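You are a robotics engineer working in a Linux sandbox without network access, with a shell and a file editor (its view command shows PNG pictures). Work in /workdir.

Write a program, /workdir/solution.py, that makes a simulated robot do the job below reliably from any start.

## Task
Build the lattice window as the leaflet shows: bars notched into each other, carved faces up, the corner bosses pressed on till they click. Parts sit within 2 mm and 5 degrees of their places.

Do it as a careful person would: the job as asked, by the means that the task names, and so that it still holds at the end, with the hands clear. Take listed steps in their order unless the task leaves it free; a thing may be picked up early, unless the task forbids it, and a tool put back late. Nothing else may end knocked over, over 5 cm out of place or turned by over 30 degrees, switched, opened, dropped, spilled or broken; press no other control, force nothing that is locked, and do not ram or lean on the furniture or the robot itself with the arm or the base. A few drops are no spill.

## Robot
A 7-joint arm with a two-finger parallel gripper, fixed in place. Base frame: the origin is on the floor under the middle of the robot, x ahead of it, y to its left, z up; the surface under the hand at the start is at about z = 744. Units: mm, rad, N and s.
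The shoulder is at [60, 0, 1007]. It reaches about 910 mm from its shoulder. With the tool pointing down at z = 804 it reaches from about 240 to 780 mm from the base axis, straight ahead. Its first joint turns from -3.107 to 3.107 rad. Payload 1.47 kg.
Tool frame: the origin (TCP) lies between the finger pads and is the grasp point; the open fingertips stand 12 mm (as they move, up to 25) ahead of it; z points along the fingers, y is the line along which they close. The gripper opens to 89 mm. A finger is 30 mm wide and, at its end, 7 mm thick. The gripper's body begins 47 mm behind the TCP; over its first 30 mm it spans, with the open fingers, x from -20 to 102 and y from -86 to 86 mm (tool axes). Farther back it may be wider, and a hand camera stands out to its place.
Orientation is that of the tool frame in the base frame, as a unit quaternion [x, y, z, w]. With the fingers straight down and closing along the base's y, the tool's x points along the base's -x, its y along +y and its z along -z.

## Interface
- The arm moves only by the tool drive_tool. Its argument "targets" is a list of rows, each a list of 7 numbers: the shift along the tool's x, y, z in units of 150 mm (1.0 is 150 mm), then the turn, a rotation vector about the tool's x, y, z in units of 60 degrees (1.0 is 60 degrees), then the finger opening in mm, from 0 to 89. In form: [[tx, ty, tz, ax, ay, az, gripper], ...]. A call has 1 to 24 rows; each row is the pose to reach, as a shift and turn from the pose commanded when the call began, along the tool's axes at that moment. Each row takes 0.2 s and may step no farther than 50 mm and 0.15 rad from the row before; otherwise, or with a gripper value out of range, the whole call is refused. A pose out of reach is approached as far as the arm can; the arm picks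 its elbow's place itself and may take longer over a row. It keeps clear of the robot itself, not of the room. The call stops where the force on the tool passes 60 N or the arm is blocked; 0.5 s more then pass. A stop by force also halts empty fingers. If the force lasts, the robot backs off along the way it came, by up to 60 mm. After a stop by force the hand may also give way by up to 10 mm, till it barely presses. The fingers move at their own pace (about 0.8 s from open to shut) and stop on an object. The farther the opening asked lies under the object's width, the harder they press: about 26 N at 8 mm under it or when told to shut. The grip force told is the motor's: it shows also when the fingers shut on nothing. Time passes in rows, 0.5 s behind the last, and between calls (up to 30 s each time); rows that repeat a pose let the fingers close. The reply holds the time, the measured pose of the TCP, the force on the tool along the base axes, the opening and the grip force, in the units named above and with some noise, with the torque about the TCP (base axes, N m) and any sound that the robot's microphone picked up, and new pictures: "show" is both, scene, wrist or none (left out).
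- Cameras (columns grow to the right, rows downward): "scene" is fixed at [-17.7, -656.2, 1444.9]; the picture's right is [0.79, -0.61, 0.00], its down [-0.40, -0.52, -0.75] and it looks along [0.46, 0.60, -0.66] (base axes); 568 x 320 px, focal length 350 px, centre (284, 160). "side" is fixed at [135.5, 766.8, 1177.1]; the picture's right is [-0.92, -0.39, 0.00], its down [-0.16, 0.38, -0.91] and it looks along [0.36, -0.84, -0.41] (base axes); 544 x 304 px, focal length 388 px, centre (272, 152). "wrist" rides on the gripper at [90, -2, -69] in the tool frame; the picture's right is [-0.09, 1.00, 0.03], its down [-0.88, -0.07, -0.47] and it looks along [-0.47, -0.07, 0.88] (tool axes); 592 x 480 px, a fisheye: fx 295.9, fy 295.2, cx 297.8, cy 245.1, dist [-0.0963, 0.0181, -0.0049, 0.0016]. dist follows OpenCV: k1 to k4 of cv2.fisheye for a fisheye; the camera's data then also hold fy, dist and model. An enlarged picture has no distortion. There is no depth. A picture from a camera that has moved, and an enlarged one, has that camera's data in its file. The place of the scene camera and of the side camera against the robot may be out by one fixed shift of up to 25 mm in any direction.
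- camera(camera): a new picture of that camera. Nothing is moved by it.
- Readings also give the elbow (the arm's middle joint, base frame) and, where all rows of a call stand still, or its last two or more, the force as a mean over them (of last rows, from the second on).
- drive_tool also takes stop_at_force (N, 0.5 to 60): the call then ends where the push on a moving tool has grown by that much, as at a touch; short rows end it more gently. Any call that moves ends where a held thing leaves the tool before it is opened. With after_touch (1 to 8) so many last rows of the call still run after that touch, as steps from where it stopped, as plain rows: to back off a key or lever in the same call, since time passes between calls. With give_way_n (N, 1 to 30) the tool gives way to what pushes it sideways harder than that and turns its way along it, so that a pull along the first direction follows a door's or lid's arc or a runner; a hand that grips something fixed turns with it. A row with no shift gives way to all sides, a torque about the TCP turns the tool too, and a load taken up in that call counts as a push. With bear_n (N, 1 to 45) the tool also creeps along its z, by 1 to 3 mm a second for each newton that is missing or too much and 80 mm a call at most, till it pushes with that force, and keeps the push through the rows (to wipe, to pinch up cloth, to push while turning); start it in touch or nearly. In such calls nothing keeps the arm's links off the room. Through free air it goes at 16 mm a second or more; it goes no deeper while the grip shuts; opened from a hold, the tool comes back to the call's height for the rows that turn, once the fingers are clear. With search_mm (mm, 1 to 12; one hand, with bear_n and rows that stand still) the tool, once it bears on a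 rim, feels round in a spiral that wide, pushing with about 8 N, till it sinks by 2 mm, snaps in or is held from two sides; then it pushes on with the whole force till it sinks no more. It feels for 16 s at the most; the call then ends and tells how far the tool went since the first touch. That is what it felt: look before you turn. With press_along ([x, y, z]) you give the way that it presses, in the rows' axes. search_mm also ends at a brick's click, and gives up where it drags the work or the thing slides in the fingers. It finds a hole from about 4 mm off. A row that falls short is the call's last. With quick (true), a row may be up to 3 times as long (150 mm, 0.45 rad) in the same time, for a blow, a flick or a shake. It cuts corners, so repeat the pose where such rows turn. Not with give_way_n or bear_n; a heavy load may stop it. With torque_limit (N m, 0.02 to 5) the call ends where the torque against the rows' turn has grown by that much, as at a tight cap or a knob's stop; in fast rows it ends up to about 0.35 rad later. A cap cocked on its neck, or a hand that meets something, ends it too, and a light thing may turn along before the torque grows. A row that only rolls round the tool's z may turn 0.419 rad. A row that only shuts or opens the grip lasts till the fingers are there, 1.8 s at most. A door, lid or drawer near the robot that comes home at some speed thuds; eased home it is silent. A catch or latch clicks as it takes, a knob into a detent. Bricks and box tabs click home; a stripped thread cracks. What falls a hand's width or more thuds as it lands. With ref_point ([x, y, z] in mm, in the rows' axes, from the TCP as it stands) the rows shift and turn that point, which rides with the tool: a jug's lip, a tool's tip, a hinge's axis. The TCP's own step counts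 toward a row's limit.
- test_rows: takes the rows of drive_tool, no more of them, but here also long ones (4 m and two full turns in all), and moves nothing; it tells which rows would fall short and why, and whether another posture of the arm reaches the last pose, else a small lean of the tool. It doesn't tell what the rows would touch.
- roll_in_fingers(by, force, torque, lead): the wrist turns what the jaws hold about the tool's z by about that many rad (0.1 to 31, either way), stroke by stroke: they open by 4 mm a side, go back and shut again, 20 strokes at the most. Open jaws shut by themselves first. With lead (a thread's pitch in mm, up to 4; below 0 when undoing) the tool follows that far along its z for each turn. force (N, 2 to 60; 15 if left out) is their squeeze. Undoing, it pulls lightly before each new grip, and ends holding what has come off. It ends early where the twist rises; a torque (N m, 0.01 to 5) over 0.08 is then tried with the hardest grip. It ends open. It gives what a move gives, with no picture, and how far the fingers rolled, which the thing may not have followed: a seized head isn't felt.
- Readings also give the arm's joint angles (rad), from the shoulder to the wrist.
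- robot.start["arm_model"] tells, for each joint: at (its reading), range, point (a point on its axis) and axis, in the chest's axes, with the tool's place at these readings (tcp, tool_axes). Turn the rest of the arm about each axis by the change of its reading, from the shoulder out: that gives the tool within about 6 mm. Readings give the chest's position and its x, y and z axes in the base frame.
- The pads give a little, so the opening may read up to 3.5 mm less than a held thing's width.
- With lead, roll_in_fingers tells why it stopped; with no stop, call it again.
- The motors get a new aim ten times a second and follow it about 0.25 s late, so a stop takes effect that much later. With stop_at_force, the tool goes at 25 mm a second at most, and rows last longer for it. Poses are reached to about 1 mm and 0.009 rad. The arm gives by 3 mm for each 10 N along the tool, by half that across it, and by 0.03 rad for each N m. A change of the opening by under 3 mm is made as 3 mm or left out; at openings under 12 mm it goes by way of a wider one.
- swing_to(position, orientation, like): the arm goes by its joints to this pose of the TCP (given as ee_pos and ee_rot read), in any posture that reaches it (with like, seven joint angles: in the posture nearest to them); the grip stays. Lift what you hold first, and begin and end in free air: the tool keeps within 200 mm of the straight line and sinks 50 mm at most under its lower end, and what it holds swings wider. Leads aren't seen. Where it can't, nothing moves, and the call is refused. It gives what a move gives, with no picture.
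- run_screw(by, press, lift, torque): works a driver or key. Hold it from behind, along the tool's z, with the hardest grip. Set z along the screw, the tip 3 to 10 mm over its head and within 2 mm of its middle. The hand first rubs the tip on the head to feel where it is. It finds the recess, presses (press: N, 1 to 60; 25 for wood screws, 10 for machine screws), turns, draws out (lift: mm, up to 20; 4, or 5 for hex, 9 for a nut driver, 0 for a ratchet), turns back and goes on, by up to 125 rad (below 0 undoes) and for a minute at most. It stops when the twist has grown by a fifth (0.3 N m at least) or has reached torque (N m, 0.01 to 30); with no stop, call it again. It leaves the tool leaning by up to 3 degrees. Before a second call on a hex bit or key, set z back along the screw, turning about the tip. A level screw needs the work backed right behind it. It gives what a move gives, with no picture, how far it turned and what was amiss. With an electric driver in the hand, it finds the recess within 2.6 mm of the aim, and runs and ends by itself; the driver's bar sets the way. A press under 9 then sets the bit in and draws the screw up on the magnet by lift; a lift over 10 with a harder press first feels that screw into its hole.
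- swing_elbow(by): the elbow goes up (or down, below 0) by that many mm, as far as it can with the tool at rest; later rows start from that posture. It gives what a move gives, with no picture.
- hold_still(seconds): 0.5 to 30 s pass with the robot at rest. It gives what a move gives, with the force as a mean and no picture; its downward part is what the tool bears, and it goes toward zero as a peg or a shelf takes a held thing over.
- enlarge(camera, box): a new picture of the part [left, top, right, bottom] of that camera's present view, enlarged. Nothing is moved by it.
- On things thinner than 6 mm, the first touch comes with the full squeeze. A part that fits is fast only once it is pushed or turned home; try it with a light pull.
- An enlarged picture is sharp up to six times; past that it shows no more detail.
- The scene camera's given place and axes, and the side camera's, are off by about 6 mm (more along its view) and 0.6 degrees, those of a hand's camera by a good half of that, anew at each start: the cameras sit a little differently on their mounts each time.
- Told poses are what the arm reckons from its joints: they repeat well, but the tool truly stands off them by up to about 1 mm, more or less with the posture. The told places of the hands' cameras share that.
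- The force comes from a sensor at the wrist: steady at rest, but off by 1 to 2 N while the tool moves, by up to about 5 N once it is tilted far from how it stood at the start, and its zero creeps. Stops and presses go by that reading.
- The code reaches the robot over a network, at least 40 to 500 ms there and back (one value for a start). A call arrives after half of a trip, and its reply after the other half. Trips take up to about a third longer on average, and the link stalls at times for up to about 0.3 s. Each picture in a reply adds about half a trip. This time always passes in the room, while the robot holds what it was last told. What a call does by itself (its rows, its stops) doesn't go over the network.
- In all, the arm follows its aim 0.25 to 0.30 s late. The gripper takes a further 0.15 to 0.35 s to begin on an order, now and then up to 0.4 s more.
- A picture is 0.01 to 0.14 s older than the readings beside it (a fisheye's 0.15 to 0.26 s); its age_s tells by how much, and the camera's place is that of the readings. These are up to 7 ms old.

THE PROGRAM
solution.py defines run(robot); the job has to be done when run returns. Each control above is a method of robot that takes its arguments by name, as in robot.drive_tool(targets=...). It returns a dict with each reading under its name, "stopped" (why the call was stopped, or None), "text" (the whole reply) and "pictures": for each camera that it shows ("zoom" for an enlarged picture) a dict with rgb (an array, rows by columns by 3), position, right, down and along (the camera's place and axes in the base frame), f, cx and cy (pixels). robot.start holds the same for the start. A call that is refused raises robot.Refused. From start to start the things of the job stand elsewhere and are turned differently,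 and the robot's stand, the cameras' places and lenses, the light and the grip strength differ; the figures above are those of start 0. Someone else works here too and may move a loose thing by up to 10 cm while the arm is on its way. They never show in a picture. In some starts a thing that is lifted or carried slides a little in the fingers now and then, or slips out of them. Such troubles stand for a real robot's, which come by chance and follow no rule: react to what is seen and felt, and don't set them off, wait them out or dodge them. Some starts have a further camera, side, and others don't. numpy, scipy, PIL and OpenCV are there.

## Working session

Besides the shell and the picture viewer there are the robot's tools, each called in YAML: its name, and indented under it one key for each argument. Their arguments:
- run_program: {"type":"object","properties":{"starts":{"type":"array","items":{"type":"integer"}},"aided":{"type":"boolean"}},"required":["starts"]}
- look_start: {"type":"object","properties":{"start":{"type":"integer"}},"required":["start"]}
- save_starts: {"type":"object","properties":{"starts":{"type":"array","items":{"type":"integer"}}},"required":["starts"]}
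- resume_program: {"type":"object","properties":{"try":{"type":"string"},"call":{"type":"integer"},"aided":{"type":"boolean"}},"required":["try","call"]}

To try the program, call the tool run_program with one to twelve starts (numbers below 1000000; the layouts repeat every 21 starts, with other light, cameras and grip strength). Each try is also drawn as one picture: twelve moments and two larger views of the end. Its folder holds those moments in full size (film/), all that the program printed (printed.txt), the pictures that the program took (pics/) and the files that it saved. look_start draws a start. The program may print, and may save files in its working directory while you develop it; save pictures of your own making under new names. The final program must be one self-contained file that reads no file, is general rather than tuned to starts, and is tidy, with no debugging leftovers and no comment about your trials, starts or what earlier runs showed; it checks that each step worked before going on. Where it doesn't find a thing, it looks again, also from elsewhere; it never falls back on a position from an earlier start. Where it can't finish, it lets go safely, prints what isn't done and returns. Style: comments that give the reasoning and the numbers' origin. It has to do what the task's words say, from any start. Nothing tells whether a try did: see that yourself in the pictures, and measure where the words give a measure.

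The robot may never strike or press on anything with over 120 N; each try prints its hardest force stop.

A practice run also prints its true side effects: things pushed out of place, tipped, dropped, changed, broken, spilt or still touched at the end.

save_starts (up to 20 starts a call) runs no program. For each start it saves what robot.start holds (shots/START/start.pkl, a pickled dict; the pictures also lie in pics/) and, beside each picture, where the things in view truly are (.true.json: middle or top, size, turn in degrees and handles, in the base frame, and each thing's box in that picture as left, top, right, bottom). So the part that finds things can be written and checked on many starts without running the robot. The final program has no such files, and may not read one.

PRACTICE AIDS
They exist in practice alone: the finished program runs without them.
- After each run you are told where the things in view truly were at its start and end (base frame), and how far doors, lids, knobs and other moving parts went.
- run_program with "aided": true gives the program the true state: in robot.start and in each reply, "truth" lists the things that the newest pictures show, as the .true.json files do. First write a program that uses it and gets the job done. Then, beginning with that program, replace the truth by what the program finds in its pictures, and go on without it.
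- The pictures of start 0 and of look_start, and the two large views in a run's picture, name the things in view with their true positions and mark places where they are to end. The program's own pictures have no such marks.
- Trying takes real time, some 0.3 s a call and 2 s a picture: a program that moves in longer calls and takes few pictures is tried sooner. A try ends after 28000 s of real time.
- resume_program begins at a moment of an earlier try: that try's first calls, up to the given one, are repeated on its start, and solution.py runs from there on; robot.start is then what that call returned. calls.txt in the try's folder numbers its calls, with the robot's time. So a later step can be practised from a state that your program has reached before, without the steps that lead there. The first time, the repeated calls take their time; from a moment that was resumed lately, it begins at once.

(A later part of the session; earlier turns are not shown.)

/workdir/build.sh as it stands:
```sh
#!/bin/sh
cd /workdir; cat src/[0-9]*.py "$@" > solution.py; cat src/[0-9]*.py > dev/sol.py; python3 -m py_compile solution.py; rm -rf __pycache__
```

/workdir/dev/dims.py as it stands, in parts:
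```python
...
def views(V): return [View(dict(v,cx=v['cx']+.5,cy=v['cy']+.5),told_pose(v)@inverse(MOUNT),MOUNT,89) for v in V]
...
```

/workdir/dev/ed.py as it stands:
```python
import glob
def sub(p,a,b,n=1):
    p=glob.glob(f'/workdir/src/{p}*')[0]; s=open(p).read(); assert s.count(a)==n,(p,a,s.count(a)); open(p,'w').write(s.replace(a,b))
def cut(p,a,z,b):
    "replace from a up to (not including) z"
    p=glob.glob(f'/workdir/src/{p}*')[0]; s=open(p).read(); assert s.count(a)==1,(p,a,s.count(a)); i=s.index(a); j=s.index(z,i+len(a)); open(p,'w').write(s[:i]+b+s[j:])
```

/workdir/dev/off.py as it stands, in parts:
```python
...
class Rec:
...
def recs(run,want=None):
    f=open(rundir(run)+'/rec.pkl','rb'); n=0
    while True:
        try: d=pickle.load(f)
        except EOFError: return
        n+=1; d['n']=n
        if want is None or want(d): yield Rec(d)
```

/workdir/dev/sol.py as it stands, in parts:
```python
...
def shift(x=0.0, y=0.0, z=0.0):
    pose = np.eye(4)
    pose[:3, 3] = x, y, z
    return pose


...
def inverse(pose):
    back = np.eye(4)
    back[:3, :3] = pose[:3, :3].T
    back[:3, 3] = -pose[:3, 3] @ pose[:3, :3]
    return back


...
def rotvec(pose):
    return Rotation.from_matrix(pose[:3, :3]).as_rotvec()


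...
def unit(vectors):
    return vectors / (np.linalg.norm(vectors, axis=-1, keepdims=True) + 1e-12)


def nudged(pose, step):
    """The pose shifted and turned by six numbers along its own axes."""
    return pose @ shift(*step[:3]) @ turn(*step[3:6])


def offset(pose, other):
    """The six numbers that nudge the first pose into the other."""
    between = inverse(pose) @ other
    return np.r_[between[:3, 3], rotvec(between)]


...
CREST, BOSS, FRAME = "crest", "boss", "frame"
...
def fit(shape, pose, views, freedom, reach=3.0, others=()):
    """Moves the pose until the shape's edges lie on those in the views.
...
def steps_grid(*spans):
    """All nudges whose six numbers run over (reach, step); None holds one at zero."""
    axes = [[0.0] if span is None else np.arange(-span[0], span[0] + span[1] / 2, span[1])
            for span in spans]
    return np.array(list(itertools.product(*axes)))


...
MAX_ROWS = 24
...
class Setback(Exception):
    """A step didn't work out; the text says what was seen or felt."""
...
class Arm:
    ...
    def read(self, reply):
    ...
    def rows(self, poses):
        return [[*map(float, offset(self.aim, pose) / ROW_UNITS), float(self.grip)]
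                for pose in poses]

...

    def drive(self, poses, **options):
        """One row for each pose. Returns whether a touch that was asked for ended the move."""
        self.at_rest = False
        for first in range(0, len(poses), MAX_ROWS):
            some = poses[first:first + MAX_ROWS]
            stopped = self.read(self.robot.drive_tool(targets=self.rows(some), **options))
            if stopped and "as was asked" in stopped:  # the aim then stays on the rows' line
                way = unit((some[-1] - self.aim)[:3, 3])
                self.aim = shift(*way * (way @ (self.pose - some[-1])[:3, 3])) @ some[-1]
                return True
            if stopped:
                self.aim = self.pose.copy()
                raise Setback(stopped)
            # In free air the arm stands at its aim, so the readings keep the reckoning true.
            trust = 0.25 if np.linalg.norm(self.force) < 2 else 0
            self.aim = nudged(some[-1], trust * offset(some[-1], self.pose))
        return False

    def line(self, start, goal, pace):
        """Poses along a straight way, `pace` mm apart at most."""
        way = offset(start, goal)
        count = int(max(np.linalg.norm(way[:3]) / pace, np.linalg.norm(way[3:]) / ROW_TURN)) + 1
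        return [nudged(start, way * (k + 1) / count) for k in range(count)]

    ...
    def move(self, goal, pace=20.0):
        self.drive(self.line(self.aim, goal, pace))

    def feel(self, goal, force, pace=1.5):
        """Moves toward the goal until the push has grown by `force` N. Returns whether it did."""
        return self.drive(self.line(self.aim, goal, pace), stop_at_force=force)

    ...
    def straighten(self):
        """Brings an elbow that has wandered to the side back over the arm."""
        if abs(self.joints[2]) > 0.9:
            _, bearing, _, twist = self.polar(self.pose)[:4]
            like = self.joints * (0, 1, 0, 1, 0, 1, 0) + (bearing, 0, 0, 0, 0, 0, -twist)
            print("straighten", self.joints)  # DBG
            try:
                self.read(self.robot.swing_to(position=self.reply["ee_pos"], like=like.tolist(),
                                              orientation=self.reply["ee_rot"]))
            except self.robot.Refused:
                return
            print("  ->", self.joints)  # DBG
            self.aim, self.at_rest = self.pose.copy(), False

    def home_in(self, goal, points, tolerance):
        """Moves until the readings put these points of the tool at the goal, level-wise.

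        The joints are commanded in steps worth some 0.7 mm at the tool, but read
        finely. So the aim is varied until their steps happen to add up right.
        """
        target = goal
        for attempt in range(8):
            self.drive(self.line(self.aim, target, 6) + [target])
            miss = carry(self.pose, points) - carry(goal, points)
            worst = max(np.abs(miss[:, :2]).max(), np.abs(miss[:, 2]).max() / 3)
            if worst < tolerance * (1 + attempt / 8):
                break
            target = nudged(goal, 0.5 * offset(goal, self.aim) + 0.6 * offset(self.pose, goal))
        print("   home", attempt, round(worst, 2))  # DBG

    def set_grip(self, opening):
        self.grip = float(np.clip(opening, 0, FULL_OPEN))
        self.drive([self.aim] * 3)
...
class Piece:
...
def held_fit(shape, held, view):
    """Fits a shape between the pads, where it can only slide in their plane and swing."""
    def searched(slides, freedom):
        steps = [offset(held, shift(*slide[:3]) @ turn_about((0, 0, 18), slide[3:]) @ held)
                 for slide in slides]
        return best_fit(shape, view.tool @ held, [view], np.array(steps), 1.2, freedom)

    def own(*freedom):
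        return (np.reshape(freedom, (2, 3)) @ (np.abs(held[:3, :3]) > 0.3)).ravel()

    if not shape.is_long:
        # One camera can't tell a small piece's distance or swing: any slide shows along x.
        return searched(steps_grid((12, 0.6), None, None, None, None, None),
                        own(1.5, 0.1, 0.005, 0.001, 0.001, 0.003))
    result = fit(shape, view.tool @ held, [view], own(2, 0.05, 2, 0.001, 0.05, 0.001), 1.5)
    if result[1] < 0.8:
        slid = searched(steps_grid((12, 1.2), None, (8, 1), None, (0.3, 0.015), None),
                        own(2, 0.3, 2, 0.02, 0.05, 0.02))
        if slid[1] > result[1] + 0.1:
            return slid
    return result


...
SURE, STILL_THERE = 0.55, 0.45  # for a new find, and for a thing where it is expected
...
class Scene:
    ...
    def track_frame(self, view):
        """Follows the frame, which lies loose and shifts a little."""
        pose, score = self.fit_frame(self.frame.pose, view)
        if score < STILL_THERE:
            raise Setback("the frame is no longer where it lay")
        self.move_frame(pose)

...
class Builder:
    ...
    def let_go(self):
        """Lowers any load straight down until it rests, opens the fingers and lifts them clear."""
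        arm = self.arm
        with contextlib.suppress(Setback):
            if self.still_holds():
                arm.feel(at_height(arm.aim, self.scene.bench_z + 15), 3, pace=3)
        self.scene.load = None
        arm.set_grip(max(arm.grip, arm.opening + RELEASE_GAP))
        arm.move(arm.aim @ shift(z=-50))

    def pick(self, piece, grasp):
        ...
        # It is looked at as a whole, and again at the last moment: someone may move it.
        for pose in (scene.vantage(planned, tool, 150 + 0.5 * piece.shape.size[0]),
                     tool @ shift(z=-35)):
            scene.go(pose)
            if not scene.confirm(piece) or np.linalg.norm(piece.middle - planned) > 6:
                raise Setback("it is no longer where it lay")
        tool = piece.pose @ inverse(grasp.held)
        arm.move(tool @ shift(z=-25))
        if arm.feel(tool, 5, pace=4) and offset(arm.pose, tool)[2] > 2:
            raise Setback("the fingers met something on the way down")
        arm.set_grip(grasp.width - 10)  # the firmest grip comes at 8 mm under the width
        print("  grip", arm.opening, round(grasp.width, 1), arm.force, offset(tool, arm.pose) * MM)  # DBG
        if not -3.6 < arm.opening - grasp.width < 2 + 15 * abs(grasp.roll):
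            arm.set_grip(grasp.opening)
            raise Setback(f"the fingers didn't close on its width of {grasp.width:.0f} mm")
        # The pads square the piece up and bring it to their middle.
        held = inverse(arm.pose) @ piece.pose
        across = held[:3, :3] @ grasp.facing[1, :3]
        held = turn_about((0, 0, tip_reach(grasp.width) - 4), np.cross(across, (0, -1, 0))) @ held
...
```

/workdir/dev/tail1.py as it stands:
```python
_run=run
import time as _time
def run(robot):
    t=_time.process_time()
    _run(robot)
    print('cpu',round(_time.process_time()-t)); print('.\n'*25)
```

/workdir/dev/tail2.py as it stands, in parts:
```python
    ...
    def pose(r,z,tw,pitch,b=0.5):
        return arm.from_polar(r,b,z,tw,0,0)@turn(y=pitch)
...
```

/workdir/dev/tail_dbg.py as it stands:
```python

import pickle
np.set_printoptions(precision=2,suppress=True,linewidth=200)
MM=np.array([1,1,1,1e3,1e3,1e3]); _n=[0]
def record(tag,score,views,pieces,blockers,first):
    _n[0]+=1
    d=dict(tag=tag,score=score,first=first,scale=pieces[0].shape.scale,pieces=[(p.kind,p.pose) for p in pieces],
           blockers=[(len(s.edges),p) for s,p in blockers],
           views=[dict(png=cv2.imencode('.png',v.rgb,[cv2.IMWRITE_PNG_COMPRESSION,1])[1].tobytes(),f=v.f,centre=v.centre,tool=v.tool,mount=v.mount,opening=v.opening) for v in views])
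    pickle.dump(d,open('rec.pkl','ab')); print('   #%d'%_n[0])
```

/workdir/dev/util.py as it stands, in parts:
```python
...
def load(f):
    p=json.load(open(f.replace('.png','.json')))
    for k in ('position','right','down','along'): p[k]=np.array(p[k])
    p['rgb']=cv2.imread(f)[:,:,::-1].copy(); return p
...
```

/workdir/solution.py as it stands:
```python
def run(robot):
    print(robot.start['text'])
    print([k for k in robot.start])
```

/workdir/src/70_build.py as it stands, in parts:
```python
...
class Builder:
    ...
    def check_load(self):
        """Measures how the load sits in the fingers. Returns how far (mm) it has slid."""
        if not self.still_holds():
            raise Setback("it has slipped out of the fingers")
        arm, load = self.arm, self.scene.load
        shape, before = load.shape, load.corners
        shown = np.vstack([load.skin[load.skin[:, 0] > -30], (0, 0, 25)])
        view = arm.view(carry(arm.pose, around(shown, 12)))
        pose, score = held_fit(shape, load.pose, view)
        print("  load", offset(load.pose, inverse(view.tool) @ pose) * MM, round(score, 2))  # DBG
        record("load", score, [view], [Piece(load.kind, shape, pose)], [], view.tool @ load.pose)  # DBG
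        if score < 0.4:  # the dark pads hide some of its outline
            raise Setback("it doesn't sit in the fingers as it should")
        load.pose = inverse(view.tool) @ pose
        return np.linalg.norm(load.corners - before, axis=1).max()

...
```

```bash
cd /workdir/dev && python3 - <<'E'
from ed import *
cut('40_','    def drive(self, poses','    def line(self','''    def is_off(self, pose):
        """Whether the tool stands farther from a pose than the arm's play and give explain."""
        miss = offset(pose, self.pose) * (1, 1, 1, 100, 100, 100)
        return np.linalg.norm(miss) > 3 + 0.6 * np.linalg.norm(self.force)

    def drive(self, poses, **options):
        """One row for each pose. Returns whether a touch that was asked for ended the move."""
        self.at_rest = False
        while poses:
            some, poses = poses[:MAX_ROWS], poses[MAX_ROWS:]
            stopped = self.read(self.robot.drive_tool(targets=self.rows(some), **options))
            if stopped and "as was asked" in stopped:  # the aim then stays on the rows' line
                way = unit((some[-1] - self.aim)[:3, 3])
                self.aim = shift(*way * (way @ (self.pose - some[-1])[:3, 3])) @ some[-1]
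                return True
            if stopped:
                self.aim = self.pose.copy()
                raise Setback(stopped)
            if self.is_off(some[-1]):
                # At a joint's end the arm falls short unannounced, and rows then count from there.
                print("   SHORT", offset(some[-1], self.pose) * MM, self.joints, self.force)  # DBG
                self.aim = self.pose.copy()
                poses = poses and self.line(self.aim, poses[0], 20) + poses[1:]
            else:  # in free air it stands at its aim, so the readings keep the reckoning true
                trust = 0.25 if np.linalg.norm(self.force) < 2 else 0
                self.aim = nudged(some[-1], trust * offset(some[-1], self.pose))
        return False

''')
sub('40_','''        self.drive(self.line(self.aim, goal, pace))

    def feel''','''        self.drive(self.line(self.aim, goal, pace))
        if self.is_off(goal):
            raise Setback("the arm can't get there")

    def feel''')
sub('40_','''        print("   home", attempt, round(worst, 2))  # DBG
''','''        print("   home", attempt, round(worst, 2))  # DBG
        if self.is_off(goal):
            raise Setback("the arm can't get there")
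''')
sub('40_','''        """Brings an elbow that has wandered to the side back over the arm."""
        if abs(self.joints[2]) > 0.9:''','''        """Brings back an elbow that has wandered to the side, or a forearm that has wound up."""
        if abs(self.joints[2]) > 0.9 or abs(self.joints[4]) > 2:''')
sub('70_','''        arm.move(arm.aim @ shift(z=-50))
''','''        arm.drive(arm.line(arm.aim, arm.aim @ shift(z=-50), 20))
''')
sub('70_','''        if arm.feel(tool, 5, pace=4) and offset(arm.pose, tool)[2] > 2:
            raise Setback("the fingers met something on the way down")''','''        arm.feel(tool, 5, pace=4)
        if offset(arm.pose, tool)[2] > 2 or arm.is_off(tool):
            raise Setback("the fingers didn't get down round it")''')
E
cat > t20.py <<'E'
from off import *
runs=[(int(os.path.basename(d)[:3]),int(d.split('start')[1])) for d in sorted(glob.glob('/workdir/runs/01[789]_*'))]
out=[]
for run in runs:
    for r in recs(run,lambda d:d['tag']=='load' and d['pieces'][0][0] in (CREST,BOSS)):
        r.d['run']=run; out.append(r.d)
pickle.dump(out,open('/tmp/small.pkl','wb'))
for k in (CREST,BOSS):
    print(k)
    for run in runs: print(run,' '.join('%d'%(100*d['score']) for d in out if d['run']==run and d['pieces'][0][0]==k))
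E
python3 t20.py
```

```text
crest
(17, 16) 86 85 85 82 82
(17, 4) 81 84 85
(17, 5) 73 72 74
(17, 9) 73 63 65 89 88 90
(18, 10) 
(18, 11) 63 60 61 66 70
(18, 12) 82 80 84 90 89
(18, 14) 48 58 61
(18, 6) 80 90 88
(18, 7) 81 72 72
(19, 10) 73 81 83
(19, 11) 64 61 52 61
(19, 15) 72 78 74 34 25 44 43 45
(19, 17) 82 85 51 58 53 50
(19, 18) 81 79 82 80 82
(19, 19) 83 82 80
boss
(17, 16) 93 88 94 94 91 95 97 95 92 93 95 97
(17, 4) 90 82 92 85 76 83 94 87 87 94 89 95
(17, 5) 51 95 92 95 95 95 97 92 94 83 89 94 95 97
(17, 9) 94 92 87 95 96 92 95 96 84 100 100 94 91 89 91 96 91 95
(18, 10) 
(18, 11) 96 87 93 94 88 96 100 91 98 96 91 76
(18, 12) 97 90 90 94 93 91 90 93 92 90 95 95
(18, 14) 92 89 96 73 94 92 91 81 82 95 94 93
(18, 6) 95 98 92 93 100 95 90 91 84 92 87 93
(18, 7) 86 95 89 97 87 90 100 89 97 87 84 92
(19, 10) 92 92 95 90 92 86 88 91 94 90 68 97 90 97
(19, 11) 74 43 46 92 85 85 94 91 94 95 95 94
(19, 15) 100 92 98 78 76 84 88 92 95 73 88 93
(19, 17) 87 91 96 97 91 97 92 93 98 92 88 99
(19, 18) 100 93 96 90 95 95 93 89 95 82 89 97
(19, 19) 92 94 97 95 92 95 86 88 90 83 62 97 94 92
```

```bash
cd /workdir && grep -n "is_off" src/*.py && ls -la /tmp/small.pkl && cat dev/see2.py
```

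```text
src/40_arm.py:118:    def is_off(self, pose):
src/40_arm.py:136:            if self.is_off(some[-1]):
src/40_arm.py:164:        if self.is_off(goal):
src/40_arm.py:220:        if self.is_off(goal):
src/70_build.py:135:        if offset(arm.pose, tool)[2] > 2 or arm.is_off(tool):
-rw-r--r-- 1 agent agent 120855717 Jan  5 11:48 /tmp/small.pkl
# see2.py run,start,n ... [k=size]
from off import *
ims=[]; size=int(os.environ.get('S',400))
for a in sys.argv[1:]:
    r,s,*ns=map(int,a.split(','))
    for R in recs((r,s),lambda d:d['n'] in ns):
        for v in R.views[:int(os.environ.get('NV',1))]:
            im=overlay(v,[(p.shape,p.pose) for p in R.pieces]+[b for b in R.blockers if 0],size/592); cv2.putText(im,f"{s}#{R.n} {R.tag} {R.score:.2f}",(4,16),0,.5,(255,0,255),2); ims.append(im)
save('/tmp/m.png',mont(ims,min(len(ims),1600//size)))
```

```bash
cd /workdir/dev; cat > t21.py <<'E'
from off import *
MM=np.array([1,1,1,1e3,1e3,1e3])
for d in pickle.load(open('/tmp/small.pkl','rb')):
    if d['score']>(0.66 if d['pieces'][0][0]==CREST else 0.7): continue
    r=Rec(d); v=r.views[0]; sh=r.piece.shape; held=inverse(v.tool)@r.first
    own=lambda *f:(np.reshape(f,(2,3))@(np.abs(held[:3,:3])>0.3)).ravel()
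    p2,s2=fit(sh,r.piece.pose,[v],own(1.5,0.1,0.005,0.001,0.05,0.003),1.5)
    p3,s3=fit(sh,r.piece.pose,[v],own(1.5,0.5,1,0.03,0.05,0.03),1.5)
    def tl(p): 
        m=inverse(v.tool)@p@inverse(held); return np.r_[(inverse(v.tool)@p)[:3,3]-held[:3,3],rotvec(m)]*MM
    print(d['run'],r.n,r.piece.kind,'%.2f %.2f %.2f'%(r.score,s2,s3),tl(r.piece.pose).round(1),tl(p2).round(1)[[0,4]],tl(p3).round(1))
E
python3 t21.py
```

```text
(17, 5) 159 boss 0.51 0.55 0.60 [-0.5  0.1 -0.   0.  -0.  -0. ] [ -0.5 -15.9] [  0.1   0.1  -0.5   2.4 -30.2  -0.3]
(17, 9) 98 crest 0.63 0.65 0.87 [ 2.  -0.  -0.  -0.1  0.1  1.5] [2.  1.1] [  0.4   0.1   1.6   2.2 -30.6   2.5]
(17, 9) 99 crest 0.65 0.64 0.94 [-0.1  0.   0.   0.  -0.2  0.8] [-0.1 -2.2] [ -1.6   0.    1.5   0.6 -35.1  -0.6]
(18, 11) 75 crest 0.64 0.68 0.81 [-0.6  0.3  0.   0.4  0.1 -0.6] [-0.5  1.4] [ 0.4  0.8 -0.8 -5.8 14.3 -1.5]
(18, 11) 76 crest 0.60 0.68 0.79 [ 0.1  0.2  0.   0.3 -0.2 -0.5] [ -0.  -13.7] [  0.8   0.5  -0.8 -10.7   6.6  -2. ]
(18, 11) 79 crest 0.61 0.73 0.76 [-0.3  0.3 -0.   0.5 -0.5 -4.4] [ -0.5 -21.8] [  0.4   0.7  -0.7 -11.7  -9.9 -14.2]
(18, 14) 88 crest 0.48 0.41 0.74 [ 0.2  0.2 -0.   0.1  0.2 -2.6] [0.3 5.1] [-0.4  0.7  0.5  0.5  2.3  3. ]
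(18, 14) 89 crest 0.59 0.59 0.71 [ 0.   0.2  0.  -0.1  0.2  1.5] [-0.1 14.3] [-0.8  0.5  0.6 -7.7  5.8 -3.8]
(18, 14) 91 crest 0.61 0.63 0.75 [-0.1  0.1  0.  -0.2  0.3  2.1] [-0.2 14.8] [-0.8  0.3  0.6 -8.9  6.  -6.9]
(19, 10) 152 boss 0.68 0.66 0.95 [-1.9 -0.1  1.1  0.1 -0.1  0. ] [ -2.5 -14.8] [ -4.1  -0.2   3.4 -74.6 -35.6 -40.8]
(19, 11) 81 crest 0.64 0.70 0.84 [-0.8  0.4 -0.   1.5 -0.  -5.3] [-0.8 -1.6] [ 0.3  0.8 -1.  -0.8 12.5 -6.5]
(19, 11) 97 crest 0.61 0.60 0.83 [-1.   0.2  0.   0.1  0.2 -1.3] [-1.   7.1] [  1.1   0.5  -1.8 -20.   32.8 -15.4]
(19, 11) 98 crest 0.53 0.60 0.83 [-0.3  0.1  0.  -0.1  0.3 -2.1] [-0.1 10.9] [  2.    0.3  -1.7 -21.1  26.  -13.4]
(19, 11) 100 crest 0.62 0.64 0.86 [ 0.   0.1 -0.  -0.3  0.3  0.2] [0.  4.2] [  2.5   0.2  -1.9 -15.3  26.3  -6. ]
(19, 11) 144 boss 0.44 0.46 0.87 [ 1.7  0.   0.   0.   0.  -0. ] [ 2.1 37.3] [ 0.7  0.4  1.3  2.1 11.7 -0.5]
(19, 11) 146 boss 0.46 0.43 0.74 [-0.1  0.   0.   0.   0.  -0. ] [ 0.3 39.1] [-0.9  0.3  1.2  4.8 19.2 -0.6]
(19, 15) 128 crest 0.35 0.34 0.37 [ 0.8 -0.   0.  -0.2  0.1  0.3] [0.7 2.8] [ 0.5  0.   0.2 -3.6 -2.6 -1.8]
(19, 15) 129 crest 0.25 0.30 0.31 [ 0.6  0.   0.  -0.1 -0.2  0.5] [  0.5 -11.4] [  0.8  -0.1  -0.7   6.5 -11.4 -18.7]
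(19, 15) 144 crest 0.44 0.91 0.91 [ 0.8  0.   0.   0.3 -0.6  0.2] [  0.4 -34.6] [  0.2  -0.1   0.2   8.3 -38.    1. ]
(19, 15) 145 crest 0.44 0.87 0.89 [ 0.1  0.   0.   0.2 -0.6 -0.8] [ -0.4 -30.1] [ -0.7  -0.1   0.3  11.6 -33.3   4.2]
(19, 15) 147 crest 0.46 0.89 0.89 [-0.   0.   0.   0.2 -0.6 -1.2] [ -0.5 -29.4] [ -0.7  -0.1   0.2  10.5 -32.5   4. ]
(19, 17) 94 crest 0.51 0.60 0.71 [ 0.3  0.1  0.  -0.   0.5  2.3] [0.4 7.9] [-0.6  0.1  0.9  5.2  0.3  3.4]
(19, 17) 108 crest 0.59 0.61 0.77 [ 0.5  0.1  0.  -0.   0.4  1.4] [0.6 5.4] [-0.5  0.3  0.8 -8.8 -3.9 -0.2]
(19, 17) 109 crest 0.54 0.52 0.67 [ 0.1 -0.1  0.  -0.2  0.5  1.8] [-0.1 15.4] [-1.  -0.1  0.9 -1.7 -0.  -2.4]
(19, 17) 111 crest 0.50 0.48 0.57 [-0.  -0.1  0.  -0.1  0.7  1.9] [-0.1 11. ] [-1.2 -0.   0.9 -2.9 -0.2 -4.9]
(19, 19) 175 boss 0.62 0.73 0.76 [-1.6  0.   0.9 -0.2 -0.3 -0.2] [-2.5  3.2] [ -3.1   0.6   2.5 -30.3  36.9 -31.1]
```

```bash
cd /workdir/dev && python3 - <<'E'
from ed import *
sub('50_','''        return searched(steps_grid((12, 0.6), None, None, None, None, None),
                        own(1.5, 0.1, 0.005, 0.001, 0.001, 0.003))
''','''        pose, score = searched(steps_grid((12, 0.6), None, None, None, None, None),
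                               own(1.5, 0.1, 0.005, 0.001, 0.001, 0.003))
        # So close up, a harmless millimetre spoils the match, so it is judged with some play.
        return pose, max(score, fit(shape, pose, [view], own(1.5, 0.5, 1, 0.03, 0.05, 0.03), 1.5)[1])
''')
import glob,re
rows=[]
for f in sorted(glob.glob('/workdir/runs/01[7-9]*/printed.txt')):
    kind=None
    for l in open(f):
        if l.startswith('PICK'): kind=' '.join(l.split('[')[0].split()[1:])
        if l.startswith('  load') and kind not in ('crest','boss'): rows.append((float(l.split()[-1]),kind,f.split('/')[3]))
print(len(rows),sorted(rows)[:14])
E
```

```text
591 [(0.59, 'dark bar', '017_start9'), (0.62, 'dark bar', '017_start9'), (0.65, 'dark bar', '018_start14'), (0.67, 'dark bar', '018_start14'), (0.68, 'dark bar', '017_start16'), (0.68, 'dark bar', '019_start18'), (0.7, 'dark bar', '018_start10'), (0.7, 'dark bar', '018_start14'), (0.7, 'dark bar', '019_start15'), (0.71, 'dark bar', '018_start7'), (0.71, 'dark bar', '018_start7'), (0.71, 'dark bar', '018_start7'), (0.72, 'dark bar', '018_start10'), (0.72, 'dark bar', '018_start14')]
```

```bash
cd /workdir/dev && python3 - <<'E'
from ed import *
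s=open('/workdir/src/70_build.py').read()
if 'the dark pads hide' in s:
    sub('70_','''        if score < 0.4:  # the dark pads hide some of its outline
''','''        if score < STILL_THERE:
''')
E
cd .. && ./build.sh dev/tail_dbg.py dev/tail1.py && grep -n "judged with some play" solution.py
```

```text
1051:        # So close up, a harmless millimetre spoils the match, so it is judged with some play.
```

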